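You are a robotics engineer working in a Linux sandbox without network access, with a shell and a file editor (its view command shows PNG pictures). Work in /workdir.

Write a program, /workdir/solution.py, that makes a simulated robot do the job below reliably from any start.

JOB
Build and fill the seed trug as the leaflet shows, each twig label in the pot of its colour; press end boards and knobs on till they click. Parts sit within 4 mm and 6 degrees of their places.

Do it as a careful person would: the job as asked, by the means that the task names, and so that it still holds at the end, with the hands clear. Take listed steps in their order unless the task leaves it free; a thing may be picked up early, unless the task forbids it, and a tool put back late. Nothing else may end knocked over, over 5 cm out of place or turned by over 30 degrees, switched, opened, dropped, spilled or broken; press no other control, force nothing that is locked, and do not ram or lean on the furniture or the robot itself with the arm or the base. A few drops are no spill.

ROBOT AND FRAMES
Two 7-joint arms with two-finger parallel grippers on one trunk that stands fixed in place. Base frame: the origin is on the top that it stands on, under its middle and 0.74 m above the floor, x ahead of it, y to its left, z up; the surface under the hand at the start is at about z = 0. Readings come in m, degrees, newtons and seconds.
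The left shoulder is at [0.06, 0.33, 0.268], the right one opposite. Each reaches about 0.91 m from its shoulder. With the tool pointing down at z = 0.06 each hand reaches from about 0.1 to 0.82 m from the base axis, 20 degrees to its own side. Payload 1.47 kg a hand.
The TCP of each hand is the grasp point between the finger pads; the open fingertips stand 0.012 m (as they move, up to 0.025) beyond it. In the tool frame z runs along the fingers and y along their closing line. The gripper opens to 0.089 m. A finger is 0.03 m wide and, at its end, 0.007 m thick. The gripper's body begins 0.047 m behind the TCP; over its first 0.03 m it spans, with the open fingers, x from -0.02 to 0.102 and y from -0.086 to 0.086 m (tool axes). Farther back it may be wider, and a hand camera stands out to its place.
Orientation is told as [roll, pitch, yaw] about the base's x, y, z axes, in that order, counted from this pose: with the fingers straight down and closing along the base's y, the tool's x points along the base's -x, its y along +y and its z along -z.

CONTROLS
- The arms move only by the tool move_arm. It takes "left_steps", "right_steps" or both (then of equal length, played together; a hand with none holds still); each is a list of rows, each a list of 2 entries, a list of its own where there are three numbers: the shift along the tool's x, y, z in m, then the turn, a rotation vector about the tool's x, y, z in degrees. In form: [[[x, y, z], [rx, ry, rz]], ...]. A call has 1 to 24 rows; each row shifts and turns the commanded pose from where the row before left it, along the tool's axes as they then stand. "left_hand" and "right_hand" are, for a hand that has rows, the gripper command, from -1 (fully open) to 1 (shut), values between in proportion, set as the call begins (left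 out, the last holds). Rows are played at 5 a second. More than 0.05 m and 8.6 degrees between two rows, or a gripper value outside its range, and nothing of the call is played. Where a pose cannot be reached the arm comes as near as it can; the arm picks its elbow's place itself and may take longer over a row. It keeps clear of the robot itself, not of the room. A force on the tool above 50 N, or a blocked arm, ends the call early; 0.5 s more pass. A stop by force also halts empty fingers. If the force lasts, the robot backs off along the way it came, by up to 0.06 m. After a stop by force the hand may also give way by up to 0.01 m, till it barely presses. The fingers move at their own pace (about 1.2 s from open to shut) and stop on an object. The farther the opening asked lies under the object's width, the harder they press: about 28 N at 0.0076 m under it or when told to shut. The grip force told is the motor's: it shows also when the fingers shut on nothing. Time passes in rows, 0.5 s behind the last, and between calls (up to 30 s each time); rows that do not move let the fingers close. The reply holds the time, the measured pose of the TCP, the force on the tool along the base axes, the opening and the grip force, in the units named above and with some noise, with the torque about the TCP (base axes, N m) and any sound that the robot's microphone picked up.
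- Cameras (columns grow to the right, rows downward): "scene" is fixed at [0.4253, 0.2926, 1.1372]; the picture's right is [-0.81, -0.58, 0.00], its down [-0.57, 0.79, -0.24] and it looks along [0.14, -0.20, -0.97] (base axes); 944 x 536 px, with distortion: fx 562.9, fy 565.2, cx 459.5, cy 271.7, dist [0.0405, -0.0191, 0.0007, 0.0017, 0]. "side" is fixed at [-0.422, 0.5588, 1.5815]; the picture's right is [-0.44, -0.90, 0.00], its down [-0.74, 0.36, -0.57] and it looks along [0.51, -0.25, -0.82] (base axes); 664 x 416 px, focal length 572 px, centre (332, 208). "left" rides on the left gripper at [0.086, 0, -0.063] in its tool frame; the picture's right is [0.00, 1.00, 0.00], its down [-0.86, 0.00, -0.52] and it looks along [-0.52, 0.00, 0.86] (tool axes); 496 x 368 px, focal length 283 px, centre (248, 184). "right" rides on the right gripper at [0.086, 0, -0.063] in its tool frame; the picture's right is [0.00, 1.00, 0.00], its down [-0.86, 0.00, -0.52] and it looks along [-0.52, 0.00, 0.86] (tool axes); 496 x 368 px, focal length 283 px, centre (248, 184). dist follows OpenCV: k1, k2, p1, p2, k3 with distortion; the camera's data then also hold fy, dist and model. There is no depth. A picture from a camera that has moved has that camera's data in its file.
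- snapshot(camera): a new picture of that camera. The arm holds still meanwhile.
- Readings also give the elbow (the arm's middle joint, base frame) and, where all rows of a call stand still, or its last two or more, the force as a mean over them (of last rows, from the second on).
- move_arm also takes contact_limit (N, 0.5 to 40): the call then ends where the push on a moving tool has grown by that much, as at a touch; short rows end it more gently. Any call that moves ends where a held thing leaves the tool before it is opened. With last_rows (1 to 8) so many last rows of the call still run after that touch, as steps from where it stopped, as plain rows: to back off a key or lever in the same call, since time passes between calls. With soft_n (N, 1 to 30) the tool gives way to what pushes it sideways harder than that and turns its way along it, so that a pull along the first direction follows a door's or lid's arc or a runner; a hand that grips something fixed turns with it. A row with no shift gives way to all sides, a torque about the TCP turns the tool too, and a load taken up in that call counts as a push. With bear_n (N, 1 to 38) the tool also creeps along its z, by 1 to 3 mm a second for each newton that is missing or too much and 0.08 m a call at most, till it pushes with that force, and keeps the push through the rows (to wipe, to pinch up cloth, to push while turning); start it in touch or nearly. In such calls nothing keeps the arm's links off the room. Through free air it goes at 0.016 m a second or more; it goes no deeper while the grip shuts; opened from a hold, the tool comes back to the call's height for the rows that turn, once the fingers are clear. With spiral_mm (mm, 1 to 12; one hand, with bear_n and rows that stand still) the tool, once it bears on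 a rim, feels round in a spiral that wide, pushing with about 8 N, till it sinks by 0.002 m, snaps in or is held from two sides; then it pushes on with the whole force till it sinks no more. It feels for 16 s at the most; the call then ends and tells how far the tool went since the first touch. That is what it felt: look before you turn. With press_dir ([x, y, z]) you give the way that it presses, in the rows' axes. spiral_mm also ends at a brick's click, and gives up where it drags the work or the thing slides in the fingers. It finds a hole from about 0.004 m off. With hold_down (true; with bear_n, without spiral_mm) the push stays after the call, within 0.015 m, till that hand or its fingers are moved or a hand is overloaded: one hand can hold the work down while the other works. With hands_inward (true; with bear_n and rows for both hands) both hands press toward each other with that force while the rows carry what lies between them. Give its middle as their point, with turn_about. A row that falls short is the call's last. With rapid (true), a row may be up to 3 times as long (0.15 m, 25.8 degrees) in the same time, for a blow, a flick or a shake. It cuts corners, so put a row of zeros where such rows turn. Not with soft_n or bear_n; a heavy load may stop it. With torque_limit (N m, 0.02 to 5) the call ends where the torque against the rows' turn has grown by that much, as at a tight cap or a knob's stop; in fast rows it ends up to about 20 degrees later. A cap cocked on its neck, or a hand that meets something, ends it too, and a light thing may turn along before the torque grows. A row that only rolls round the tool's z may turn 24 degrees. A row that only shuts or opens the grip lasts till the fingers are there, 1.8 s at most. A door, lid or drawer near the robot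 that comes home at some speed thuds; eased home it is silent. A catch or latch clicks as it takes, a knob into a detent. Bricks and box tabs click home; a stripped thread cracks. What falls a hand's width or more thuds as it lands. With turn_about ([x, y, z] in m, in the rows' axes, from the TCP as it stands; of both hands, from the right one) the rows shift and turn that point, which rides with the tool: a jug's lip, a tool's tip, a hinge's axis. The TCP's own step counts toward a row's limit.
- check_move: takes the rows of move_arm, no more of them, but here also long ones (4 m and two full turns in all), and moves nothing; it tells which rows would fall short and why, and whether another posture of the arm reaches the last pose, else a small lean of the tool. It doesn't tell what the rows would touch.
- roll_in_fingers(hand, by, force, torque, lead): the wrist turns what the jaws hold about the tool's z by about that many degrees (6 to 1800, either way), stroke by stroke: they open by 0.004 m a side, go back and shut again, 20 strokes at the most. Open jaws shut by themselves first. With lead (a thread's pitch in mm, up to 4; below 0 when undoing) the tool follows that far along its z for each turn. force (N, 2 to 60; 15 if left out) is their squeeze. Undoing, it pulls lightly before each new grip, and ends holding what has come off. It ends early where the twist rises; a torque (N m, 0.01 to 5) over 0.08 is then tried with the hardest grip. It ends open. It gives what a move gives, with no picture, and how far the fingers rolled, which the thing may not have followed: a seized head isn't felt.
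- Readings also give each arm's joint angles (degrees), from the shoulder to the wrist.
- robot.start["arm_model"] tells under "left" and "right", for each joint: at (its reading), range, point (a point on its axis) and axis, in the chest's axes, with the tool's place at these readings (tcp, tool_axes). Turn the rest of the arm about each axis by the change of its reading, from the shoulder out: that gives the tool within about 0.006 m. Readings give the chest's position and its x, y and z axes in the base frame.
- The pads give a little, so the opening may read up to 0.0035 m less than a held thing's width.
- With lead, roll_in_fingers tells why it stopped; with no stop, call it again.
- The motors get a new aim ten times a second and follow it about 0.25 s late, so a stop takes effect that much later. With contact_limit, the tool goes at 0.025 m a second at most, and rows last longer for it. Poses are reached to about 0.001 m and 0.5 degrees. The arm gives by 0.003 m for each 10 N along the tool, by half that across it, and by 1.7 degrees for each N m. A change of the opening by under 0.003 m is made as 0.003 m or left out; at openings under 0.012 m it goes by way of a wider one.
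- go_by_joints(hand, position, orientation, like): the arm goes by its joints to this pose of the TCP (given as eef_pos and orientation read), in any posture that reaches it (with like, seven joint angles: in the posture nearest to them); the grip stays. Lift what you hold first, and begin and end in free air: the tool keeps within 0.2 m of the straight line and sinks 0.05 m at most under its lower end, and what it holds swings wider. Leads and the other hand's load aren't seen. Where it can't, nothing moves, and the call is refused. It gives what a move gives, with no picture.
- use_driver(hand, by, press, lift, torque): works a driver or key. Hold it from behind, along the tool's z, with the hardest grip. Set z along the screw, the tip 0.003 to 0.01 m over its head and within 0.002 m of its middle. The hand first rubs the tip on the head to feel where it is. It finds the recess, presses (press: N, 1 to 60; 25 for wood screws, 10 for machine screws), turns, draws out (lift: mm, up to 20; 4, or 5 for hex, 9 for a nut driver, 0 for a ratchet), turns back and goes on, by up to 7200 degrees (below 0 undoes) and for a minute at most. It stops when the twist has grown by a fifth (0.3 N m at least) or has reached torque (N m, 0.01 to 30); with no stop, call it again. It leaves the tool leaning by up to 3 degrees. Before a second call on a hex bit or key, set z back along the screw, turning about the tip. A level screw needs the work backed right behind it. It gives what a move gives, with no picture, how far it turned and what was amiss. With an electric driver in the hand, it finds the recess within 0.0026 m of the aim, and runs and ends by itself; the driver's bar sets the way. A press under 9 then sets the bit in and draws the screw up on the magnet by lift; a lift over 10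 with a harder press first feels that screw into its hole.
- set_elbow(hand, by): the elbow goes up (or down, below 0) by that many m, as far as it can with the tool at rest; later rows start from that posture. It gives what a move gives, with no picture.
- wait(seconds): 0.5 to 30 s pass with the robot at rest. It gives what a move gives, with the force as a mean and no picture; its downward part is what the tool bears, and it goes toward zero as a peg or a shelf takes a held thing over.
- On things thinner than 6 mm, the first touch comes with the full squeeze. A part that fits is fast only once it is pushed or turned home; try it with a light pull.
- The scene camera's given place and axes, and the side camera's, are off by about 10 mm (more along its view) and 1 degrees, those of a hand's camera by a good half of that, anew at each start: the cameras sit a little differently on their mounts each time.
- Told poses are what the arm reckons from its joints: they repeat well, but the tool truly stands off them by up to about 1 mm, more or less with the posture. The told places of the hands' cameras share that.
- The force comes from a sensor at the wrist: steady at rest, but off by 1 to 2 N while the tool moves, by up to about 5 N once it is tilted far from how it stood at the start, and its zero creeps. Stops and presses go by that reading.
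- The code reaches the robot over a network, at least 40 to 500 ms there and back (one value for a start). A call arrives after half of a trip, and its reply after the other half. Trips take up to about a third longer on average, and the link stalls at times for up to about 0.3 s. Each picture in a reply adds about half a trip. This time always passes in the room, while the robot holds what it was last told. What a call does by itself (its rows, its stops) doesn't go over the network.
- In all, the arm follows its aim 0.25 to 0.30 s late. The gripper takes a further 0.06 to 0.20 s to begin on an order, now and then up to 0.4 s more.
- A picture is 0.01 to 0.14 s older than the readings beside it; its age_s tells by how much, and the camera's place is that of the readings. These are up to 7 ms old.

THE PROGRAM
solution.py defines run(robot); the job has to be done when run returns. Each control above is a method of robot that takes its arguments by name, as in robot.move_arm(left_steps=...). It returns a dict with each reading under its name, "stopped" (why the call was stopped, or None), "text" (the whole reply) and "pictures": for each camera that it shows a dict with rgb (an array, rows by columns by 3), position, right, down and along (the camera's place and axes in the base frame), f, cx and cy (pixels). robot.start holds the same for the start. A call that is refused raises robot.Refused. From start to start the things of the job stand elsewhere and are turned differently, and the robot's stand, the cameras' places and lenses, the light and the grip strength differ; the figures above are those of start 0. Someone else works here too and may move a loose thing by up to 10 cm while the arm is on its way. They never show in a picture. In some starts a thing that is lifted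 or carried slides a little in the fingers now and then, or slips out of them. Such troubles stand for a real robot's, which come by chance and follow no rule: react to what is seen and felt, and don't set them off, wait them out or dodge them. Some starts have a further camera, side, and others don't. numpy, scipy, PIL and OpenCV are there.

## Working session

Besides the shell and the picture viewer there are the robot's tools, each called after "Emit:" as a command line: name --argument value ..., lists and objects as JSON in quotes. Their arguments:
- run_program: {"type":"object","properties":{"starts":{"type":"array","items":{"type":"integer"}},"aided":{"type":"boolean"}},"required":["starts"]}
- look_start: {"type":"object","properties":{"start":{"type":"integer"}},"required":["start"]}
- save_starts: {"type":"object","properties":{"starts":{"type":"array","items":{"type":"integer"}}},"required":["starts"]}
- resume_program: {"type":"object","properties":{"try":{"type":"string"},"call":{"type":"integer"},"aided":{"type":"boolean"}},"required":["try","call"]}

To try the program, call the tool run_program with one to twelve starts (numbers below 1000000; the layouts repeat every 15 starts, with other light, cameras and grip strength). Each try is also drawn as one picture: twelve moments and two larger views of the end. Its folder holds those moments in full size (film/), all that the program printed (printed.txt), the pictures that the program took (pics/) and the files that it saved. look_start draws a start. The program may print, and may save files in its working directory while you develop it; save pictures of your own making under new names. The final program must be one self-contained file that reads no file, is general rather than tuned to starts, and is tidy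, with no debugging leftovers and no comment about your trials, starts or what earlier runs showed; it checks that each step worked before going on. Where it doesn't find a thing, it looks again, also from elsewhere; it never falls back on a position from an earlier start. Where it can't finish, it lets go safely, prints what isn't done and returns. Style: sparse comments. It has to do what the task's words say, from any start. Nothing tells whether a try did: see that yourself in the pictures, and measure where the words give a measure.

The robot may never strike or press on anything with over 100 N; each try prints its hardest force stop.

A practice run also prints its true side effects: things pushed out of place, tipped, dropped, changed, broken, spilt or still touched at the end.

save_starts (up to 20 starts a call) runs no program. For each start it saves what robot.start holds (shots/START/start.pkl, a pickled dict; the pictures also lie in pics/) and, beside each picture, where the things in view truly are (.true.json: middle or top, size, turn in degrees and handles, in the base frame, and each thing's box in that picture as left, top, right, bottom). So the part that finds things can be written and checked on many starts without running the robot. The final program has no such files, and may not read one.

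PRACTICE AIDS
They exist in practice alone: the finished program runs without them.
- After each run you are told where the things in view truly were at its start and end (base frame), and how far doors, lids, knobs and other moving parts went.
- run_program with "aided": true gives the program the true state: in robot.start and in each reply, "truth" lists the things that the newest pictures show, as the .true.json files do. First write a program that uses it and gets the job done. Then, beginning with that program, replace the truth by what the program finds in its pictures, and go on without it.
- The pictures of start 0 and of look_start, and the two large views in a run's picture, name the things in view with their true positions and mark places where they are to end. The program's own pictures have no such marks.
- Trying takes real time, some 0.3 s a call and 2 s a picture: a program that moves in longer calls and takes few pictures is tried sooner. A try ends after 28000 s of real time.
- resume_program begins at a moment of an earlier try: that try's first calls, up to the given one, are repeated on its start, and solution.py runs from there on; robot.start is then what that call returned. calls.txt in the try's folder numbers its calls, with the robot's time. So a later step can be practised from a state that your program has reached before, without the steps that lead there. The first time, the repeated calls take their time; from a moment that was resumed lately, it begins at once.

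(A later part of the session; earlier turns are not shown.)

```bash
cd /workdir; cat src/80_job.py; cat dev/exp.py dev/00_log.py
```

```text
# ---------------------------------------------------------------- the job

GATES = {END: [0.019], SLAT: [0.042], PLATE: [0.125, 0.026], POT: [0.032], LABEL: [0.043], HANDLE: [0.028],
         KNOB: [0.016]}
SEATED = {END: 0.004, SLAT: 0.003, PLATE: 0.003, POT: 0.004, LABEL: 0.003, HANDLE: 0.003, KNOB: 0.005}


class Awkward(Trouble):
    """A part cannot be put in as it is held."""


class Place:
    """Where a part is to go: a seat in the frame of what will carry it, or a pose on the table."""

    def __init__(self, shape, carrier, seat, colour=""):
        self.shape, self.carrier, self.seat, self.colour = shape, carrier, seat, colour
        self.gates = GATES[shape] if carrier else [0.015]
        self.thing = None
        self.loose = bool(carrier) and carrier.shape is FLOOR and shape in PUSHES

    def __str__(self):
        return f"{self.colour} {self.shape.name}".strip()

    @property
    def pose(self):
        return self.carrier.pose @ self.seat if self.carrier else self.seat

    def fits(self, thing):
        pose = nearest_turn(self.pose, thing.shape, thing.pose)
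        off = np.linalg.norm(apply(pose, thing.shape.heart) - apply(thing.pose, thing.shape.heart))
        return off < 0.0035 and angle_between(pose, thing.pose) < 5


def leaflet_steps(floor):
    return [*[Place(END, floor, flat(x, 0, 0.014, 90)) for x in (-0.105, 0.105)],
            *[Place(SLAT, floor, shift(0, y, 0.0155)) for y in (0.0702, -0.0702)],
            Place(PLATE, floor, shift(z=0.032)),
            *[Place(shape, floor, shift(x * MM, y * MM, z), colour)
              for shape, z in ((POT, 0.014), (LABEL, 0.026)) for colour, (x, y) in POT_PLACES.items()],
            Place(HANDLE, floor, shift(z=0.126)),
            *[Place(KNOB, floor, shift(x, 0, 0.138)) for x in (-0.105, 0.105)]]


class Job:
    def __init__(self, robot):
        self.bench = Bench(robot)
        self.steps = []

    def prepare(self):
        """Surveys the table; the trug's back is the side that faces the leaflet, or away from the robot."""
        bench = self.bench
        bench.survey()
        floor = bench.all_of(FLOOR)[0]
        back = bench.all_of(LEAFLET)[0].pose[:3, 1] + [1, 0, 0]
        if floor.pose[:3, 1] @ back < 0:
            floor.move(floor.pose @ turn("z", 180))
        self.steps = leaflet_steps(floor)

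    # ------------------------------------------------------------ planning

    def resting_places(self, thing, *further):
        """Places at which a part can be put down for a while, the handiest first."""
        bench, shape = self.bench, thing.shape
        yield from (Place(shape, rack, seat) for rack, seat in bench.free_seats(shape))
        for hand in bench.hands:
            if not hand.held:
                hand.park()
        spots, bare = bench.picture().bare_table()
        obstacles = join([bench.obstacles(thing), MAST, *[hand.arm.column for hand in bench.hands]])
        for rest in [rest for rest in RESTS[shape] if shape is not PLATE or not rest[2, 3]] + list(further):
            yaws = range(0, 360, 30) if shape.repeat or lean_of(rest) > 1 else [0]
            poses = np.array([flat(*spot, yaw) @ rest for spot in spots[bare > 0.035][::23] for yaw in yaws])
            points = shape.edges["point"][:60] @ poses[:, :3, :3].transpose(0, 2, 1) + poses[:, None, :3, 3]
            cells = np.rint((points[..., :2] - spots[0, :2]) / 0.005).astype(int) @ [1, len(np.unique(spots[:, 0]))]
            margin = bare[cells.clip(0, len(bare) - 1)].min(1)
            poses, margin = poses[margin > 0.015], margin[margin > 0.015]
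            reach = np.min([np.linalg.norm(poses[:, :2, 3] - hand.arm.shoulder[:2], axis=1) for hand in bench.hands], 0)
            costs = (abs(reach - 0.5) + 0.2 * np.linalg.norm(poses[:, :3, 3] - thing.pose[:3, 3], axis=1)
                     - 3 * np.minimum(margin, 0.06) + 0.05 * CHANCE.random(len(poses)))
            for pose in poses[np.argsort(costs)[:60]]:
                if gaps_at(shape.boxes, pose, obstacles, 0.02)[0] > 0.012:
                    yield Place(shape, None, pose)

    def access(self, thing, pose=None):
        """How a thing can be left at a pose, or taken where it is."""
        return Access(thing, thing.pose if pose is None else pose, self.bench.obstacles(thing), pose is None)

    def stopover(self, source, target):
        """A plan that brings a thing to where it is handier for the target, or more upright; and that place."""
        hands, thing = self.bench.hands, source.thing
        if source.open_to(hands):
            for stop in self.resting_places(thing):
                plan = best_plan(hands, source, self.access(thing, stop.pose))
                if plan and (lean_of(thing.pose) - 45 > lean_of(stop.pose) > 45
                             or best_plan(hands, Access(thing, stop.pose, target.obstacles, True), target)):
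                    return plan, stop
        return None

    def plan_for(self, things, place):
        """The best plan to bring one of the things to the place, or else to a stopover; and where it leads."""
        pairs = [(self.access(thing), self.access(thing, place.pose)) for thing in things]
        plan = cheapest(best_plan(self.bench.hands, *pair) for pair in pairs)
        move = (plan, place) if plan else next(filter(None, (self.stopover(*pair) for pair in pairs)), None)
        if not move:
            raise Trouble(f"no way to take the {place}")
        return move

    def stand_for(self, hand, place):
        """Where the hand has to be to leave its part at the place, as it holds it now."""
        stands = self.access(hand.held, place.pose).stands(hand, hand.grasp_as_held())
        return min(stands, key=lambda stand: stand.cost + abs(stand.joints - hand.joints).max() / 400, default=None)

    # ------------------------------------------------------------ taking

    def confirm(self, hand, thing):
        """Makes sure by the hand's own camera that the thing is where the hand is heading."""
        bench, believed = self.bench, thing.pose
        view, whole = bench.picture(hand), thing.carrier or thing
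        if whole not in bench.notice([view]):
            bench.lose(whole)
        elif not bench.place_by_sight(thing, [view], NUDGED):
            bench.lose(thing)
        if bench.lost or apart(thing.pose, believed) > 0.006:
            raise Trouble(f"the {thing} is not where it was")

    def reach_down(self, hand, thing, grasp, stand):
        """Comes down on a thing, with a look from above and another from just over it; returns the tool's goal."""
        def goal():
            return nearest_turn(thing.pose, thing.shape, stand.part) @ grasp.entry

        hand.set_opening(grasp.wide)
        hand.approach(stand)
        self.confirm(hand, thing)
        top = thing.boxes().corners()[..., 2].max()
        over = np.clip(top + 0.008 - finger_boxes(grasp.wide).at(goal()).bottom().min(), 0.008, stand.rise * 0.8)
        way = straight(hand.pose, raised(goal(), stand.rise * 0.9), 0.01)
        touched = hand.follow(way + straight(way[-1], raised(goal(), over), 0.005), contact_limit=4)
        if not touched:
            self.confirm(hand, thing)
            way = straight(hand.pose, raised(goal(), over * 0.8), 0.005)
            touched = hand.follow(way + straight(way[-1], goal(), 0.003), contact_limit=3)
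        if touched and not hand.is_at(goal(), 0.002):
            hand.failed.append(stand.joints)
            raise Trouble(f"the fingers met something by the {thing}")
        return goal()

    def pick(self, plan):
        hand, thing, grasp = plan.hand, plan.thing, plan.grasp
        hand.arrive(self.reach_down(hand, thing, grasp, plan.take), 0.0013)
        hand.set_opening(0.0)
        if abs(hand.opening - grasp.width + MM) > 0.004:
            hand.set_opening(grasp.wide)
            self.bench.lose(thing)
            raise Trouble(f"the fingers missed the {thing}")
        thing.move(nearest_turn(thing.pose, thing.shape, plan.take.part))
        hand.take(thing, grasp)
        hand.withdraw()
        self.sight_held(hand)

    # ------------------------------------------------------------ putting

    def post_watcher(self, hand, place, stand):
        """Brings the other hand's camera to where it sees the held part go in; returns the hands that see it."""
        thing, bench = hand.held, self.bench
        poses = [raised(stand.part, height) for height in place.gates]
        points = np.concatenate([apply(pose, thing.shape.edges["point"][:60]) for pose in poses])
        others = hand.body() + hand.body(stand.joints)

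        def broadside(lenses):
            sight = unit(lenses[:, :3, 3] - points.mean(0))
            return 0.4 + abs(sight @ stand.tool[:3, 1])

        watcher = bench.go_to_look(bench.viewpoints(hand.other, points, (0.17, 0.22, 0.28, 0.36), (20, 32, 45, 58),
                                                    broadside, others, [thing]))
        return [watcher, hand] if watcher else [hand]

    def sight_held(self, hand, eyes=None, carrier=None):
        """Measures how the part sits in the fingers, and where it is against what is to carry it."""
        thing, bench = hand.held, self.bench
        views = [bench.picture(one) for one in eyes or [hand]]
        if carrier and carrier not in bench.notice(views):
            bench.lose(carrier)
            raise Trouble(f"the {carrier} is not where it was")
        hand.sight_load(views)
        if carrier:
            fit(views, {thing: GRIPPED, carrier: NUDGED}, bench.things, (2.5, 1.5), axes={thing: hand.pose})
            hand.grip = inverse(hand.pose) @ thing.pose
        return views

    def tool_for(self, hand, place, height=0.0):
        thing = hand.held
        return nearest_turn(raised(place.pose, height), thing.shape, thing.pose) @ inverse(hand.grip)

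    def line_up(self, hand, place, gate, eyes):
        """Brings the held part by sight to a height right over its seat."""
        for _ in range(4):
            self.sight_held(hand, eyes, place.carrier)
            goal = self.tool_for(hand, place, gate)
            aside = np.linalg.norm((goal - hand.pose)[:2, 3]) + angle_between(hand.pose, goal) / 600
            off = np.hypot(aside, (goal - hand.pose)[2, 3])
            if aside > 0.012:
                raise Trouble(f"the {hand.held} is no longer over its place")
            if off > 0.0012:
                level = raised(goal, max(hand.pose[2, 3] - goal[2, 3], 0) * 0.8)
                way = straight(hand.pose, level, 0.005) if off > 0.01 else [hand.pose]
                hand.follow(way + straight(way[-1], goal, 0.005), contact_limit=6)
            if off < 0.004:
                break

    def height(self, hand, place):
        return hand.held.pose[2, 3] - place.pose[2, 3]

    def lower(self, hand, place, height, enough):
        """Lowers the held part to a height over its seat, feeling round for the way in if it catches."""
        for catches in range(3):
            step = 0.002 if self.height(hand, place) - height < 0.05 else 0.004
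            goal = raised(hand.pose, height - self.height(hand, place)) if catches else self.tool_for(hand, place, height)
            hand.glide(goal, step, contact_limit=5)
            if self.height(hand, place) > enough and catches < 2:
                hand.bear(9, spiral=3 * catches)
            if self.height(hand, place) <= enough:
                return True
        return False

    def insert(self, hand, place, eyes):
        gates = place.gates
        stages = [(gate, below, below + 0.004) for gate, below in zip(gates, gates[1:])]
        stages.append((gates[-1], -0.003, SEATED[place.shape]))
        for _ in range(3):
            for gate, below, enough in stages:
                if self.height(hand, place) > gate - 0.004:
                    self.line_up(hand, place, gate, eyes)
                if not self.lower(hand, place, below, enough):
                    break
            else:
                return
            hand.glide(raised(hand.pose, gate + 0.002 - self.height(hand, place)), 0.005)
        raise Awkward(f"the {hand.held} does not go in")

    def press(self, hand, forces):
        """Bears down ever harder till there is a click."""
        clicks = self.bench.clicks
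        for force in forces:
            if self.bench.clicks == clicks:
                hand.bear(force)

    def check(self, place, views):
        """Looks whether a part that was let go sits in its place."""
        bench, thing = self.bench, place.thing
        for heights in (None, (35, 50, 65), (60, 75)):
            if heights:
                views = views[-2:] + [bench.look_at(outline_points(thing), (0.2, 0.26, 0.34), heights, but=[thing])]
            thing.move(nearest_turn(place.pose, thing.shape, thing.pose))
            fit(views, {thing: SETTLED, **({place.carrier: NUDGED} if place.carrier else {})}, bench.things,
                (6, 4, 2.5, 1.5))
            shows = support(views, [thing], bench.things)[0] > 0.45
            if shows and place.fits(thing):
                return thing.move(nearest_turn(place.pose, thing.shape, thing.pose))
        place.thing = None
        if not shows:
            bench.lose(thing)
        raise Trouble(f"the {thing} does not sit right")

    def put(self, hand, place):
        thing, bench = hand.held, self.bench
        stand = self.stand_for(hand, place)
        if not stand:
            raise Awkward(f"the {thing} cannot be put in as it is held")
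        hand.approach(stand)
        eyes = self.post_watcher(hand, place, stand)
        clicks = bench.clicks
        self.insert(hand, place, eyes)
        if place.loose:
            self.press(hand, (12, 17, 21, 25) if bench.clicks == clicks else ())
            place.loose = bench.clicks == clicks
        hand.held, place.thing = None, thing
        thing.rest_on(place.carrier)
        thing.move(nearest_turn(place.pose, thing.shape, thing.pose))
        hand.set_opening(hand.grasp.loose)
        hand.withdraw()
        self.check(place, [bench.picture(one) for one in eyes])

    def set_down(self, hand):
        """Puts the held part down anywhere, at worst just as it hangs in the fingers."""
        lowest = (hand.held.boxes() + finger_boxes(hand.grasp.loose).at(hand.pose)).bottom().min()
        for place in self.resting_places(hand.held, shift(*-hand.held.pose[:2, 3], 0.002 - lowest) @ hand.held.pose):
            if self.stand_for(hand, place):
                return self.put(hand, place)
        raise Trouble(f"no place to put the {hand.held} down")

    def push_home(self, place):
        """Presses on a part's top with shut fingers till it clicks."""
        bench, thing = self.bench, place.thing
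        access = self.access(thing)
        plan = cheapest(Plan(thing, hand, push, stand, stand) for hand in bench.hands for push in PUSHES[thing.shape]
                        for stand in access.stands(hand, push))
        if not plan:
            raise Trouble(f"no way to press the {thing}")
        hand, clicks = plan.hand, bench.clicks
        hand.set_opening(0.0)
        hand.approach(plan.take)
        hand.glide(raised(plan.take.tool, 0.008), 0.005, contact_limit=5)
        hand.glide(raised(plan.take.tool, -0.006), 0.002, contact_limit=5)
        self.press(hand, (14, 20, 26, 32, 38))
        place.loose = bench.clicks == clicks
        hand.withdraw()
        if place.loose:
            raise Trouble(f"the {thing} did not click")

    # ------------------------------------------------------------ the steps

    def recover(self, place):
        """Gets the hands into the clear and finds what has gone astray."""
        for hand in self.bench.hands:
            hand.withdraw()
        for thing in list(self.bench.lost):
            self.bench.locate(thing, [(place.carrier, place.seat)] * (thing.shape is place.shape))

    def advance(self, place, things):
        """Makes the next move toward having a part fast in its place."""
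        holder = next((hand for hand in self.bench.hands if hand.held), None)
        if place.thing:
            self.push_home(place)
        elif holder:
            try:
                self.put(holder, place)
            except Awkward as trouble:
                print(f"{place}: {trouble}")
                self.set_down(holder)
        elif any(map(place.fits, things)):
            place.thing = next(filter(place.fits, things))
            place.thing.rest_on(place.carrier)
        else:
            plan, stop = self.plan_for(things, place)
            self.pick(plan)
            if stop is not place:
                self.put(plan.hand, stop)

    def parts_for(self, place):
        done = [step.thing for step in self.steps]
        return [thing for thing in self.bench.things + self.bench.lost
                if thing.shape is place.shape and thing.colour == place.colour and thing not in done]

    def mount(self, place, things):
        """Gets one of the things into the place, whatever goes wrong on the way."""
        for _ in range(16):
            try:
                self.recover(place)
                self.advance(place, things)
            except Trouble as trouble:
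                print(f"{place}: {trouble}")
            if place.thing and not place.loose:
                return
        raise Trouble(f"gave up on the {place}")

    def fetch_early(self):
        """Brings nearer what could not be reached past the half-built trug."""
        bench = self.bench
        for k, place in enumerate(self.steps):
            gone = [thing for step in self.steps[:k + 1] for thing in bench.all_of(step.shape)]
            later = join([bench.obstacles(*gone), *[step.shape.boxes.at(step.pose) for step in self.steps[:k]]])
            for thing in self.parts_for(place):
                if not Access(thing, thing.pose, later, True).open_to(bench.hands):
                    move = self.stopover(self.access(thing), Access(thing, place.pose, later))
                    if move:
                        self.mount(move[1], [thing])

    def inspect(self):
        """Looks the finished trug over from two sides."""
        bench, floor = self.bench, self.bench.all_of(FLOOR)[0]
        points, parts = outline_points(*floor.with_load()), floor.with_load()
        views = [bench.look_at(points, (0.27, 0.34, 0.42), (35, 45, 55), but=parts,
                               merit=lambda lenses: 1.2 + lenses[:, :3, 2] @ floor.pose[:3, 1] * side)
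                 for side in (1, -1)]
        bench.notice(views)
        for place in self.steps:
            try:
                self.check(place, views)
            except Trouble as trouble:
                print(f"{place}: {trouble}")

    def undone(self):
        return [place for place in self.steps if not place.thing or place.loose]

    def build(self):
        self.prepare()
        self.fetch_early()
        for _ in range(3):
            for place in self.undone():
                self.mount(place, self.parts_for(place))
            self.inspect()
            if not self.undone():
                break

    def finish(self):
        """Puts down what is still held and takes the hands away."""
        for hand in self.bench.hands:
            with contextlib.suppress(Trouble):
                if hand.held:
                    self.set_down(hand)
        for hand in self.bench.hands * 2:
            with contextlib.suppress(Trouble):
                hand.park()


def run(robot):
    job = Job(robot)
    try:
        job.build()
    except Trouble as trouble:
        print(f"Stopped: {trouble}.")
    job.finish()
    if not job.steps:
        print("Not done: no part of the trug is built.")
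    elif job.undone():
        print("Not done: " + ", ".join(map(str, job.undone())) + ".")
    else:
        print("The trug is built and filled.")
_run=run; _Job=Job; _J=[]
def Job(r):
    _J.append(_Job(r)); return _J[0]
_wrap(_Job,'prepare',lambda s,r:_pickle.dump(_freeze(s.bench),open('world.pkl','wb')))
_wrap(_Job,'inspect',lambda s,r:'done')
def run(robot):
    try: _run(Spy(robot)); _J[0].bench.picture()
    except Exception: print(_tb.format_exc()[-700:])
    dump(_J[0].bench)


# ======== development only
import time as _time, pickle as _pickle, traceback as _tb
_T0=_time.time()
def pz(p): return '(%.1f %.1f %.1f y%.1f l%.1f)'%(*(p[:3,3]*1e3),yaw_of(p),lean_of(p))
def dz(a,b):
    d=untwist(inverse(a)@b); return '[%.1f %.1f %.1f | %.1f %.1f %.1f]'%(*(d[:3]*1e3),*np.degrees(d[3:]))
_LOG=[]
def log(*a):
    _LOG.append('%3d %s'%(Spy.calls,' '.join(map(str,a))))
    if len(_LOG)%20==0: flush()
def flush(): open('log.txt','w').write('\n'.join(_LOG)+'\n')
class Spy:
    calls=0; pics=[]
    def __init__(s,r): s.r=r; s.start=r.start; s.Refused=r.Refused
    def __getattr__(s,m):
        def f(**k):
            Spy.calls+=1
            try: o=getattr(s.r,m)(**k)
            except s.Refused as e: log('REFUSED',m,e); raise
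            if m=='snapshot': return o
            h=k.get('hand') or ('left' if 'left_steps' in k else 'right')
            if m=='check_move': log('check',o['text']); return o
            extra=[l for l in o['text'].split('\n') if not l.startswith(('left_','right_','time','chest','left joints','right joints','stops so'))]
            log('  .',m[:4],h[0],len(k.get(h+'_steps',[])),' '.join(f'{a[:5]}={b:.2g}' for a,b in k.items() if isinstance(b,(int,float))),'t%.0f'%o['time'],
                (np.array(o[h+'_eef_pos'])*1e3).round(1).tolist(),'F',o[h+'_ft_force'],'w%.1f'%(o[h+'_grip_width']*1e3),'q',np.round(o[h+'_joint angles']).astype(int).tolist(),'miss%.0f'%abs(np.subtract(k['like'],o[h+'_joint angles'])).max() if 'like' in k else '',' | '.join(extra).replace('the force on the tool changed by as much as was asked; the commanded pose now lies on the row\'s line, as far along as the tool got','TOUCH')[:300])
            return o
        return f
def _draw(view,things,S=2):
    im=cv2.resize((255*(view.rgb/255)**.75).astype(np.uint8),None,fx=S,fy=S,interpolation=cv2.INTER_CUBIC)
    for t in things:
        e,o=view.visible_edges(t,solids(things,t))
        for u,k in zip((view.project(e['point'])+.5)*S-.5,o):
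            cv2.circle(im,(int(round(u[0])),int(round(u[1]))),1,(255,0,255) if k else (0,255,255),-1)
    return im
def _freeze(bench):
    return dict(things=[(t.shape.name,t.pose,t.colour,bench.things.index(t.carrier) if t.carrier in bench.things else -1,t.tints) for t in bench.things],
        cams={h.name:(h.camera.pose,h.camera.table) for h in bench.hands}|{'scene':(bench.scene.pose,bench.scene.table)},
        held={h.name:(bench.things.index(h.held),h.grip,h.held_width) for h in bench.hands if h.held},grasps={h.name:dict(vars(h.grasp)) for h in bench.hands if h.held},berth=bench.berth,
        state={k:v for k,v in bench.state.items() if k not in('pictures','truth','text')})
def _thaw(bench,d):
    shapes={s.name:s for s in (FLOOR,END,SLAT,PLATE,HANDLE,POT,LABEL,KNOB,END_RACK,SLAT_RACK,HOLDER,LEAFLET)}
    bench.things=[Thing(shapes[n],p) for n,p,*_ in d['things']]
    for t,(n,p,c,k,ti) in zip(bench.things,d['things']):
        t.colour,t.tints=c,list(ti)
        if k>=0: t.rest_on(bench.things[k])
    for h in bench.hands:
        h.camera.pose,h.camera.table=d['cams'][h.name]
        h.held=None
        if h.name in d['held']: k,h.grip,h.held_width=d['held'][h.name]; h.held=bench.things[k]
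        if h.name in d.get('grasps',{}): h.grasp=Grasp.__new__(Grasp); vars(h.grasp).update(d['grasps'][h.name])
    bench.scene.pose,bench.scene.table=d['cams']['scene']; bench.berth=d['berth']
_SNAPS={}
_pic=Bench.picture
def _picture(self,hand=None):
    v=_pic(self,hand); v.call=Spy.calls; v.name=hand.name if hand else 'scene'
    _SNAPS[Spy.calls]=(v.name,_freeze(self)); log('PIC',v.name); return v
Bench.picture=_picture
def _wrap(cls,name,show):
    f=getattr(cls,name)
    def g(self,*a,**k):
        t=_time.process_time(); r=f(self,*a,**k); m=show(self,r,*a,**k)
        if m: log(name,m,'cpu%.1f'%(_time.process_time()-t))
        return r
    setattr(cls,name,g)
_wrap(Bench,'find_again',lambda s,r,t,*a,**k:f'{t} {r} {pz(t.pose)}')
_wrap(Bench,'take_stock',lambda s,r,*v:s.missing() and 'missing '+str([m.name for m in s.missing()]))
_wrap(Bench,'calibrate',lambda s,r,v:f'{bool(r)} '+' '.join(dz(np.eye(4),c.pose) for c in [h.camera for h in s.hands]+[s.scene])+' nudges '+' '.join(dz(np.eye(4),x.nudge) for x in r or []))
_wrap(Hand,'route',lambda s,r,g,t:t and r is None and 'NONE')
_wrap(Hand,'explore',lambda s,r,*a:f'{r and len(r)}')
def dump(bench):
    flush(); _pickle.dump((_SNAPS,_freeze(bench)),open('snaps.pkl','wb'))
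    print('real %.0f s cpu %.0f s'%(_time.time()-_T0,_time.process_time()))
_wrap(Bench,'adjust',lambda s,r,v:' '.join(dz(np.eye(4),c.pose) for c in [h.camera for h in s.hands]+[s.scene])+' sup '+' '.join('%.2f'%support([x],s.things,s.things)[0] for x in v))
_wrap(Bench,'make_sure_of',lambda s,r,sh:f'{sh.name} {pz(s.all_of(sh)[0].pose)}')
_sh=Job.sight_held
def _sh2(s,hand,eyes=None,carrier=None):
    f=carrier.pose if carrier else None;v=_sh(s,hand,eyes,carrier);T=s.bench.things
    log('HELD',hand.held,'slide',dz(np.eye(4),hand.grip@hand.grasp.pose),'sup',[np.round(support([x],[hand.held],T),2).tolist() for x in v],*(['carrier',dz(f,carrier.pose),[np.round(support([x],carrier.with_load(),T),2).tolist() for x in v]] if carrier else []));return v
Job.sight_held=_sh2
_wrap(Job,'plan_for',lambda s,r,t,p:f'{r[0].thing} {r[0].hand.name} tilt {180-lean_of(r[0].grasp.pose):.0f} cost {r[0].cost:.1f} {pz(r[0].thing.pose)} '+('' if r[1] is p else 'VIA '+pz(r[1].pose)))
_wrap(Job,'post_watcher',lambda s,r,*a:len(r)<2 and 'NOWATCH')
_wrap(Job,'insert',lambda s,r,h,p,e:'LEFT '+dz(s.tool_for(h,p),h.pose))
_wrap(Bench,'spot',lambda s,r,t,*a:f'{t} '+' '.join('%.2f %s'%(x[0],pz(x[1])) for x in r[:3]))
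_wrap(Bench,'bears_out',lambda s,r,t,v:f'{t} {r} {pz(t.pose)}')
_fits=Place.fits
def _fits2(s,t):
    r=_fits(s,t)
    if apart(s.pose,t.pose)<.03: log('FITS',t,r,dz(nearest_turn(s.pose,t.shape,t.pose),t.pose))
    return r
Place.fits=_fits2
_print=print
def _say(*a):
    log('SAY',*a)
    if a!=_say.last: _print(Spy.calls,*a)
    _say.last=a
_say.last=None
```

```bash
cd /workdir; ls runs | tail -22; cat L.sh brief.sh t_v.py; grep -n SAY runs/022_start38/log.txt | cut -c1-170 | head -40
```

```text
019_start14
019_start2
019_start3
019_start4
019_start5
019_start6
019_start8
020_start30
020_start31
020_start33
020_start34
021_start33
022_start35
022_start36
022_start37
022_start38
022_start39
022_start40
022_start41
022_start42
022_start43
022_start44
#!/bin/bash
# L.sh RUN from to [width]
awk -v a=$2 -v b=$3 '($1>=a && $1<=b)' runs/$1*/log.txt | sed -E 's/ cpu[0-9.]+//; s/\(the readings are.*//; s/; the commanded.*//; s/stopped in row [0-9]+ \([a-z]+ hand\): //; s/ +\. +/ /; s/, /,/g; s/ +/ /g' | { if [ -z "$Q" ]; then sed -E 's/q \[[^]]*\] ?//'; else cat; fi; } | cut -c1-${4:-170}
#!/bin/bash
grep -E "plan_for|LEFT|FITS|SAY|HELD|spot|bears_out|NOWATCH|explore|heard|find_again|NONE|left the|missing|spira|REFUSED" runs/$1*/log.txt | sed -E 's/np.float64\(([0-9]\.[0-9]{0,2})[0-9]*\)/\1/; s/ cpu[0-9.]+//' | cut -c1-${2:-170}
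"""t_v.py RUN call[:after] ...  overlays the belief (at that call, or at a later picture) on the pictures"""
from lab import *
r=Run(sys.argv[1]); ims=[]; S=float(os.environ.get('S',1.3))
for c in sys.argv[2:]:
    c,_,w=c.partition(':'); v=r.view(int(c),w if w=='final' else int(w) if w and w!='x' else None)
    ims.append(draw(v,[] if w=='x' else r.bench.things,1.0 if v.size[0]>600 else S))
sheet(ims,'v/a.png',cols=int(os.environ.get('C',2)) if len(ims)>1 else 1)
```

```bash
cd /workdir; ls runs/022_start38; cat lab.py t_z.py | head -120
```

```text
calls.txt
film
film.png
log.txt
pics
printed.txt
snaps.pkl
solution.py
world.pkl
import sys,time,json,glob,pickle,os
exec(open('/workdir/main.py').read()); exec(open('/workdir/dev/00_log.py').read())
from PIL import Image
from tools import load_cam,sheet
ST0=pickle.load(open('/workdir/shots/0/start.pkl','rb'))
def body_of(st,q=None):
    out=[MAST]
    for h in HANDS:
        arm=Arm(st['arm_model'][h],st['chest position'])
        j=st[h+'_joint angles'] if q is None else q[h]
        out+=arm.links(j)+[arm.column,hand_boxes(FULL_OPENING).at(arm.tool(j))]
    return join(out)
def draw(view,things,S=1.0,crop=None,gamma=0.75,body=False):
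    im=cv2.resize((255*(view.rgb/255)**gamma).astype(np.uint8),None,fx=S,fy=S,interpolation=cv2.INTER_CUBIC)
    if body:
        m=cv2.resize(view.free_of(view.body),im.shape[1::-1],interpolation=cv2.INTER_NEAREST)
        im[cv2.morphologyEx(m,cv2.MORPH_GRADIENT,np.ones((2,2)))>0]=(255,255,0)
    for t in things:
        e,o=view.visible_edges(t,solids(things,t))
        for u,k in zip((view.project(e['point'])+.5)*S-.5,o):
            cv2.circle(im,(int(round(u[0])),int(round(u[1]))),int(S>=1.9),(255,0,255) if k else (0,255,255),-1)
    if crop: im=im[max(0,int(crop[1]*S)):int(crop[3]*S),max(0,int(crop[0]*S)):int(crop[2]*S)]
    return im
class Run:
    """Replays the pictures of a run offline."""
    class Refused(Exception): pass
    def __init__(s,name):
        s.dir=glob.glob(f'/workdir/runs/{name}*')[0]; s.snaps,s.final=pickle.load(open(s.dir+'/snaps.pkl','rb')); s.start=ST0
        s.files=sorted(f for f in glob.glob(s.dir+'/pics/*.png') if not os.path.basename(f).startswith('000'))
        s.files.sort(key=lambda f:int(os.path.basename(f).split('_')[0])); s.calls=sorted(s.snaps); s.bench=Bench(s)
    def snapshot(s,camera): return {'pictures':{camera:load_cam(s.files[s.calls.index(s.call)])}}
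    def view(s,call,world=None):
        s.call=call; name,d=s.snaps[call]; b=s.bench
        if world!='keep': _thaw(b,d if world is None else s.final if world=='final' else s.snaps[world][1])
        b.state=d['state']
        return _pic(b,next((h for h in b.hands if h.name==name),None))
def residuals(pairs,things,round_=False,reach=2.5):
    """pairs: (view,thing). Prints the median outward miss (mm) of each edge."""
    G={}
    for v,t in pairs:
        e,o=v.visible_edges(t,solids(things,t))
        if not len(e): continue
        px,n,w=v.match(e,o,reach); d=np.linalg.norm(e['point']-v.eye,axis=1)
        m=((px-v.project(e['point']))*n).sum(1)*d/v.lens[0,0]*1e3; l=placed(e,inverse(t.pose))
        for q,al,f,oo,mm,ww,dd in zip(l['point']*1e3,l['along'],l['faces'],o,m,w,d):
            if ww<.3 or dd>.4: continue
            if round_: key=('ring' if abs(al[2])<.01 else 'side',round(float(q[2]),1),round(float(np.hypot(*q[:2])),1),'out' if oo else 'in')
            else: key=tuple('*' if abs(a)>.1 else str(round(abs(x) if i<2 else x,1)) for i,(x,a) in enumerate(zip(q,al)))+('out' if oo else 'in',)
            G.setdefault(key,[]).append(mm)
    for k in sorted(G):
        if len(G[k])>=10: print(k,len(G[k]),'%.2f ±%.2f'%(np.median(G[k]),1.5*np.median(abs(G[k]-np.median(G[k])))),end=' ; ')
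    print()
__all__=[k for k in list(globals()) if not k.startswith('__')]
"""t_z.py RUN call[:world]... zoom on the held thing"""
from lab import *
ims=[]
for a in sys.argv[1:]:
    name,*cs=a.split(','); r=Run(name)
    for c in cs:
        c=int(c); v=r.view(c); b=r.bench; h=next(h for h in b.hands if h.held); t=h.held
        nx=[k for k in r.calls if k>c+1][0]; d=r.snaps[nx][1]
        if h.name in d['held'] and not os.environ.get('PRE'): t.move(h.pose@d['held'][h.name][1])
        p=v.project(apply(t.pose,t.shape.edges['point'])); m=(p.min(0)+p.max(0))/2; R=int(os.environ.get('R',75)); m=m.clip(R,v.size-R)
        S=165/R
        im=cv2.resize((255*(v.rgb/255)**.7).astype(np.uint8),None,fx=S,fy=S,interpolation=cv2.INTER_CUBIC)
        e,o=v.visible_edges(t,solids(b.things,t))
        for u in (v.project(e['point'])+.5)*S-.5: cv2.circle(im,(int(round(u[0])),int(round(u[1]))),1,(255,0,255),-1)
        ims.append(im[int((m[1]-R)*S):int((m[1]-R)*S)+330,int((m[0]-R)*S):int((m[0]-R)*S)+330])
sheet(ims,'v/a.png',cols=4)
```

```bash
cd /workdir; cat runs/022_start38/printed.txt | cut -c1-200 | head -60; grep -c . runs/022_start38/log.txt; ./brief.sh 022_start38 200 | head -40
```

```text
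end board: the end board is no longer over its place
slat: the slat is not where it was
slat: the slat is not where it was
slat: the slat is not where it was
slat: the slat is not where it was
slat: the floor is not where it was
slat: the floor was not found
slat: the floor was not found
slat: the floor was not found
slat: the floor was not found
slat: the floor was not found
slat: the floor was not found
slat: the floor was not found
slat: the floor was not found
slat: the left arm was stopped on its way: stopped (left hand): the force on the tool passed its limit at 61 N (the readings are from after the stop); the commanded pose is now the measured one
slat: the floor is not where it was
Stopped: gave up on the slat.
Not done: slat, slat, pot plate, red pot, yellow pot, blue pot, purple pot, white pot, green pot, red label, yellow label, blue label, purple label, white label, green label, handle, knob, knob.
real 2416 s cpu 809 s
2511
 81 find_again leaflet False (592.6 -307.1 0.0 y-177.7 l0.0)
 81 find_again pot plate False (859.6 -6.8 9.1 y153.0 l0.0)
 81 find_again end rack False (590.6 -130.2 -0.3 y1.7 l0.1)
 81 find_again slat rack False (260.6 -69.3 -0.0 y7.6 l0.0)
 81 find_again handle True (848.1 -171.5 -0.0 y175.1 l0.0)
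 81 find_again label holder False (278.0 35.9 -0.1 y178.0 l0.0)
 81 find_again pot False (284.9 -214.7 -0.0 y0.6 l0.0)
 81 find_again pot False (412.7 119.4 0.1 y-1.4 l0.0)
 81 find_again knob True (406.8 -84.6 -0.1 y-0.6 l0.0)
 81 find_again pot plate False (859.6 -6.8 9.1 y153.0 l0.0)
 81 find_again end rack False (590.6 -130.2 -0.3 y1.7 l0.1)
 81 find_again slat rack False (260.6 -69.3 -0.0 y7.6 l0.0)
 81 find_again label holder False (278.0 35.9 -0.1 y178.0 l0.0)
 81 find_again pot True (541.4 173.1 0.1 y-3.8 l0.0)
 81 find_again pot False (412.7 119.4 0.1 y-1.4 l0.0)
 81 find_again knob True (385.0 -93.0 -0.1 y-0.3 l0.0)
 81 find_again pot plate False (859.6 -6.8 9.1 y153.0 l0.0)
 81 find_again end rack False (590.6 -130.2 -0.3 y1.7 l0.1)
 81 find_again pot True (543.5 202.4 0.1 y-9.7 l0.0)
 81 find_again pot True (893.6 201.6 0.1 y4.8 l0.0)
 81 find_again pot False (412.7 119.4 0.1 y-1.4 l0.0)
 81 find_again pot True (554.6 168.0 0.1 y-7.5 l0.0)
 81 find_again pot True (865.1 177.0 0.1 y1.9 l0.0)
 81 find_again handle True (832.7 -150.3 -0.0 y175.7 l0.0)
 83 plan_for end board right tilt 30 cost 2.1 (589.3 -157.6 17.7 y1.8 l0.1) 
 94 HELD end board slide [0.5 -0.0 -0.3 | 0.1 -0.8 -0.0] sup [[0.89, 44.0]]
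100 HELD end board slide [6.4 -0.5 -6.4 | 0.2 0.1 -0.2] sup [[0.51, 81.0], [0.53, 47.0]] carrier [-0.4 -0.5 -0.1 | -0.0 -0.0 -0.1] [[0.71, 48.0], [1.0, 88.0]]
103 find_again red pot True (871.9 198.0 0.1 y9.4 l0.0)
103 HELD end board slide [2.7 -0.0 -0.8 | 0.1 0.4 -0.1] sup [[0.35, 66.0], [0.76, 45.0]] carrier [0.4 -0.1 -0.1 | -0.0 0.0 0.1] [[0.32, 22.0], [1.0, 57.0]]
106 HELD end board slide [2.2 -0.0 -0.1 | 0.1 0.6 -0.1] sup [[0.45, 66.0], [0.76, 45.0]] carrier [-0.1 0.3 -0.1 | -0.0 -0.0 -0.1] [[0.48, 23.0], [1.0, 60.0]]
111   . move r 8 bear_=9 spira=3 t261 [696.8, 17.4, 120.6] F [-1.7, -1.7, 7.8] w10.1 q [17, 51, 8, 66, 26, 54, -80]  the right tool went since the first touch: [0.0018, 0.001, -0.0042]
115 HELD end board slide [5.2 -0.4 -1.8 | 0.1 -5.0 -0.1] sup [[0.51, 84.0], [0.8, 44.0]] carrier [0.3 1.6 -0.1 | -0.0 -0.0 -1.3] [[0.61, 33.0], [1.0, 59.0]]
119 find_again red pot True (865.6 177.2 0.2 y11.8 l0.0)
119 HELD end board slide [7.0 -0.4 -7.8 | 0.1 -5.0 -0.2] sup [[0.33, 81.0], [0.53, 45.0]] carrier [-0.6 0.2 -0.1 | -0.0 -0.0 0.1] [[0.73, 48.0], [1.0, 85.0]]
122 HELD end board slide [5.1 -0.1 -1.7 | 0.0 -4.8 -0.1] sup [[0.42, 67.0], [0.77, 43.0]] carrier [0.6 -0.2 -0.0 | -0.0 -0.0 -0.0] [[0.41, 22.0], [1.0, 51.0]]
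125 HELD end board slide [2.7 0.0 -0.7 | -0.1 -5.5 -0.2] sup [[0.25, 67.0], [0.81, 43.0]] carrier [-0.2 0.2 -0.0 | -0.0 -0.0 -0.0] [[0.48, 23.0], [1.0, 53.0]]
127 insert LEFT [0.6 -0.1 -0.8 | 0.2 0.2 -0.3]
130   . move r 8 bear_=21 soft_=1.5 t294 [694.9, 11.5, 110.7] F [-0.6, 0.3, 19.9] w10.1 q [12, 50, 12, 72, 33, 50, -89]  heard: snap
134 FITS end board True [-0.2 0.0 0.6 | 0.1 0.3 0.2]
134 plan_for end board right tilt 0 cost 0.4 (587.6 -103.6 17.7 y1.8 l0.1) 
```

View /workdir/runs/022_start38/film.png

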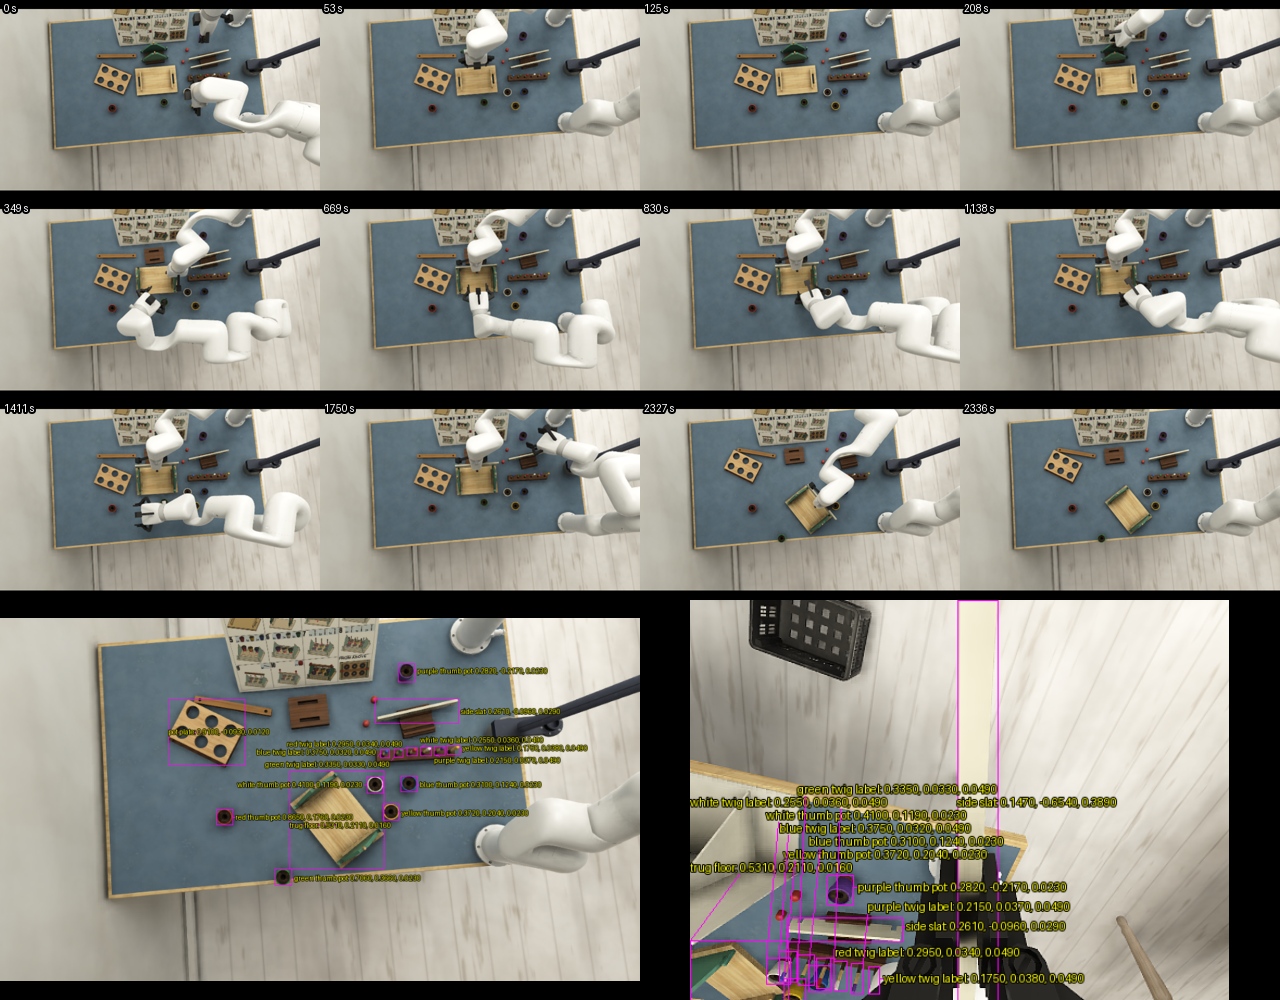

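```bash
cd /workdir; grep -E "calibrate|adjust|make_sure" runs/022_start38/log.txt | cut -c1-600; for r in 35 36 37 39 40 41 42 43 44; do echo $r; grep -E "calibrate|adjust" runs/022_start$r/log.txt | cut -c1-420 | sed 's/nudges.*//' ; done; grep -E "PIC" runs/022_start38/log.txt | head -20 | tr '\n' ' '
```

```text
  8 make_sure_of leaflet (596.4 -316.7 0.0 y-179.6 l0.0) cpu0.8
 23 calibrate False [2.8 4.9 -4.6 | 0.2 0.7 0.3] [-2.9 -4.1 -11.7 | 0.6 0.2 -0.2] [-0.2 4.3 -1.3 | -0.9 -0.4 0.1] nudges  cpu3.8
 31 make_sure_of floor (590.4 25.1 0.0 y179.6 l0.0) cpu1.2
 52 calibrate False [2.7 -1.4 1.1 | -0.9 0.6 -0.2] [-3.5 -4.3 -10.0 | 0.6 0.3 -0.5] [-0.6 5.1 -0.8 | -0.9 -0.4 -0.2] nudges  cpu4.2
 60 make_sure_of floor (589.9 25.1 0.0 y0.2 l0.0) cpu1.1
 81 calibrate True [9.0 10.6 -4.0 | 0.6 0.5 0.1] [-3.5 -3.5 -10.3 | 0.7 0.3 -0.3] [-0.3 4.9 -0.8 | -0.9 -0.4 -0.0] nudges [-2.6 0.8 -0.5 | -0.1 -0.3 -0.1] [0.9 0.5 0.7 | -0.1 0.1 0.0] [1.7 -1.3 -0.3 | 0.2 0.2 0.1] [-2.1 0.2 -0.7 | 0.0 -0.2 -0.1] [0.7 -1.5 0.1 | 0.1 0.0 -0.0] [1.3 1.2 0.4 | -0.1 0.1 0.1] [-0.0 0.0 -0.0 | -0.0 -0.0 -0.0] cpu3.7
 81 adjust [6.9 10.3 -4.1 | 0.6 0.7 0.9] [-3.9 -3.4 -10.7 | 0.7 0.3 -0.1] [-2.6 12.6 -0.5 | -0.5 -0.3 0.2] sup 0.30 0.29 0.37 0.93 0.91 0.93 0.88 cpu1.4
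 83 adjust [5.7 11.4 1.5 | 0.7 0.8 1.1] [-4.3 -3.4 -11.7 | 0.6 0.3 -0.2] [-1.5 11.2 -1.1 | -0.6 -0.2 0.1] sup 0.29 0.34 0.27 0.92 0.91 0.93 0.88 0.83 cpu2.8
35
 25 calibrate True [10.7 1.0 2.8 | 0.1 0.2 0.2] [-2.5 -5.1 -1.4 | 0.2 -0.4 -0.2] [-1.0 -0.1 -0.8 | -0.5 -0.2 -0.1] 
 25 adjust [11.1 0.7 2.7 | 0.1 0.1 0.2] [-2.6 -5.2 -1.2 | 0.2 -0.4 -0.2] [-1.5 -0.9 -2.2 | -0.6 -0.2 -0.1] sup 0.90 0.91 0.91 0.92 0.91 0.94 0.89 cpu2.0
 43 adjust [11.2 0.7 2.7 | 0.0 0.1 0.2] [-2.7 -5.2 -1.0 | 0.2 -0.5 -0.1] [-1.6 2.0 -2.4 | -0.4 -0.2 -0.0] sup 0.90 0.90 0.91 0.91 0.91 0.95 0.91 0.90 0.95 0.83 0.84 0.90 cpu2.6
36
 25 calibrate True [0.7 4.5 8.8 | 1.7 -0.0 -0.5] [-2.1 -1.4 2.5 | 0.3 -0.5 0.7] [-2.7 -4.1 2.3 | -0.5 -0.2 0.2] 
 25 adjust [2.5 -3.2 13.0 | 0.1 0.1 -0.6] [-2.2 -1.5 2.5 | 0.4 -0.4 0.6] [-7.6 -6.5 0.7 | -0.6 0.0 0.1] sup 0.94 0.99 0.95 0.92 0.98 0.92 0.91 cpu2.2
 29 adjust [2.8 -3.1 13.0 | 0.1 0.0 -0.6] [-2.1 -1.5 2.5 | 0.4 -0.5 0.6] [-8.3 -6.1 0.8 | -0.6 0.1 0.1] sup 0.94 0.99 0.96 0.91 0.98 0.92 0.91 0.90 0.93 cpu2.4
37
 23 calibrate True [-0.0 -3.0 -9.2 | -0.1 -0.2 0.1] [-4.0 -5.6 -15.6 | -0.6 0.1 0.2] [-0.0 -4.1 -6.5 | 0.6 0.3 -0.4] 
 23 adjust [-0.5 -3.0 -9.1 | -0.1 -0.1 0.1] [-4.0 -5.6 -15.6 | -0.6 0.1 0.2] [-1.3 -2.1 -7.9 | 0.7 0.4 -0.5] sup 0.88 0.99 0.84 0.95 0.99 0.99 0.91 cpu2.2
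 30 adjust [-0.4 -3.2 -8.8 | -0.1 -0.2 0.0] [-4.1 -5.6 -15.4 | -0.6 0.1 0.2] [-1.6 -2.2 -7.4 | 0.7 0.4 -0.5] sup 0.88 0.99 0.84 0.94 1.00 0.99 0.91 0.90 0.91 0.93 cpu2.5
39
 25 calibrate True [-0.2 0.4 4.9 | -0.1 0.1 -0.1] [6.5 -1.6 1.3 | 0.1 0.4 -0.5] [0.8 0.7 16.7 | -1.0 -0.6 -0.5] 
 25 adjust [0.2 -0.5 4.8 | -0.2 0.1 -0.2] [5.6 -1.8 1.7 | 0.1 0.5 -0.5] [-2.6 -3.1 12.9 | -1.1 -0.5 -0.7] sup 0.92 0.90 0.89 0.91 0.92 0.95 0.87 cpu2.5
 27 adjust [0.3 -0.5 4.8 | -0.2 0.1 -0.2] [5.6 -1.9 1.7 | 0.2 0.5 -0.5] [-2.2 -2.0 13.2 | -1.1 -0.5 -0.6] sup 0.92 0.90 0.89 0.91 0.92 0.95 0.87 0.91 cpu2.2
40
 23 calibrate True [-2.3 4.1 9.6 | 0.1 -0.4 0.4] [-8.2 3.5 -0.2 | 0.4 0.6 -0.2] [1.7 -0.2 -13.2 | 0.1 0.2 0.7] 
 23 adjust [-2.3 4.0 9.9 | 0.1 -0.5 0.4] [-8.3 3.4 0.1 | 0.4 0.6 -0.2] [5.5 4.4 -13.2 | 0.3 0.1 0.7] sup 0.88 0.95 0.90 0.96 0.99 0.83 0.90 cpu2.4
 35 adjust [-2.3 4.0 9.8 | 0.1 -0.5 0.4] [-8.1 2.5 0.2 | 0.3 0.6 -0.2] [2.9 3.6 -12.2 | 0.3 0.2 0.8] sup 0.87 0.94 0.90 0.97 0.98 0.83 0.89 0.86 0.86 0.90 0.84 0.87 cpu2.9
41
 31 calibrate True [1.8 -2.6 -0.1 | 0.5 0.4 0.2] [0.9 1.3 -4.4 | 0.0 0.2 -0.2] [-3.0 3.4 -22.9 | -0.7 0.2 0.8] 
 31 adjust [2.0 -2.5 -0.2 | 0.5 0.4 0.2] [0.7 1.3 -4.2 | 0.0 0.3 -0.2] [-7.8 4.8 -23.6 | -0.6 0.5 0.8] sup 0.88 0.84 0.90 0.91 0.90 0.90 0.91 cpu2.1
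 51 adjust [2.1 -1.5 -0.1 | 0.6 0.3 0.2] [0.7 1.3 -4.3 | 0.0 0.2 -0.2] [-8.2 2.7 -23.5 | -0.7 0.5 0.7] sup 0.87 0.85 0.91 0.91 0.91 0.90 0.89 0.79 0.87 0.83 0.82 0.90 0.92 0.89 0.81 cpu4.8
42
 30 calibrate False [-7.2 25.5 14.9 | 4.3 -0.5 0.4] [-2.1 -3.0 7.4 | -0.1 0.1 0.5] [-0.0 -2.1 -0.2 | 0.1 -0.1 -0.2] 
 58 calibrate False [-10.1 14.9 15.9 | 2.8 -0.2 0.4] [-2.4 -3.4 8.0 | -0.1 0.1 0.4] [0.3 -2.2 0.5 | 0.1 -0.1 -0.3] 
 86 calibrate True [-8.6 0.2 21.4 | 0.2 -0.3 0.5] [-2.2 -2.8 7.9 | -0.1 0.1 0.5] [-0.2 -1.9 0.4 | 0.1 -0.1 -0.2] 
 86 adjust [-8.5 -0.1 21.2 | 0.1 -0.3 0.5] [-2.0 -2.6 8.0 | -0.1 0.1 0.5] [-2.1 -15.1 0.2 | -0.5 -0.0 -0.2] sup 0.92 0.88 0.95 0.96 0.92 0.97 0.92 cpu1.8
 88 adjust [-8.5 -0.0 21.3 | 0.1 -0.3 0.5] [-1.8 -2.7 8.0 | -0.1 0.1 0.5] [-1.6 -16.9 0.3 | -0.6 -0.1 -0.1] sup 0.91 0.89 0.96 0.95 0.92 0.97 0.91 0.89 cpu2.2
43
 27 calibrate True [-1.1 -4.6 3.3 | -0.3 -0.0 0.4] [1.9 -3.5 -5.6 | -0.1 0.1 0.3] [3.0 1.9 -17.0 | 0.1 0.4 -0.2] 
 27 adjust [-0.9 -4.6 3.6 | -0.3 -0.0 0.4] [2.0 -3.4 -5.6 | -0.0 0.1 0.3] [0.7 6.5 -17.5 | 0.3 0.5 -0.2] sup 0.93 0.94 0.88 0.95 0.93 0.92 0.83 cpu1.7
 31 adjust [-0.9 -4.6 3.6 | -0.3 -0.0 0.4] [2.1 -3.7 -5.4 | -0.0 0.1 0.4] [0.9 6.4 -17.6 | 0.3 0.5 -0.2] sup 0.93 0.93 0.88 0.95 0.92 0.92 0.82 0.86 0.89 cpu1.8
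44
 24 calibrate True [-1.4 -5.6 4.4 | -0.7 -0.2 -0.2] [4.7 -0.7 7.1 | -0.1 0.4 -0.5] [0.3 -3.7 -7.3 | 0.2 0.3 0.1] 
 24 adjust [-1.1 -5.6 4.2 | -0.7 -0.3 -0.2] [4.6 -0.6 7.0 | -0.1 0.4 -0.5] [8.6 -3.8 -11.3 | 0.2 0.0 0.1] sup 0.89 0.93 0.95 0.93 0.90 0.99 0.89 cpu1.9
 26 adjust [-1.1 -5.6 4.1 | -0.7 -0.3 -0.2] [4.7 -1.1 6.9 | -0.1 0.4 -0.5] [9.0 -2.6 -11.1 | 0.2 0.0 0.2] sup 0.89 0.94 0.95 0.93 0.90 0.99 0.89 0.88 cpu1.9
  5 PIC scene   8 PIC right  11 PIC left  13 PIC left  15 PIC left  19 PIC right  21 PIC right  23 PIC right  27 PIC scene  31 PIC right  34 PIC left  36 PIC left  41 PIC left  47 PIC right  50 PIC right  52 PIC right  56 PIC scene  60 PIC right  63 PIC left  65 PIC left 
```

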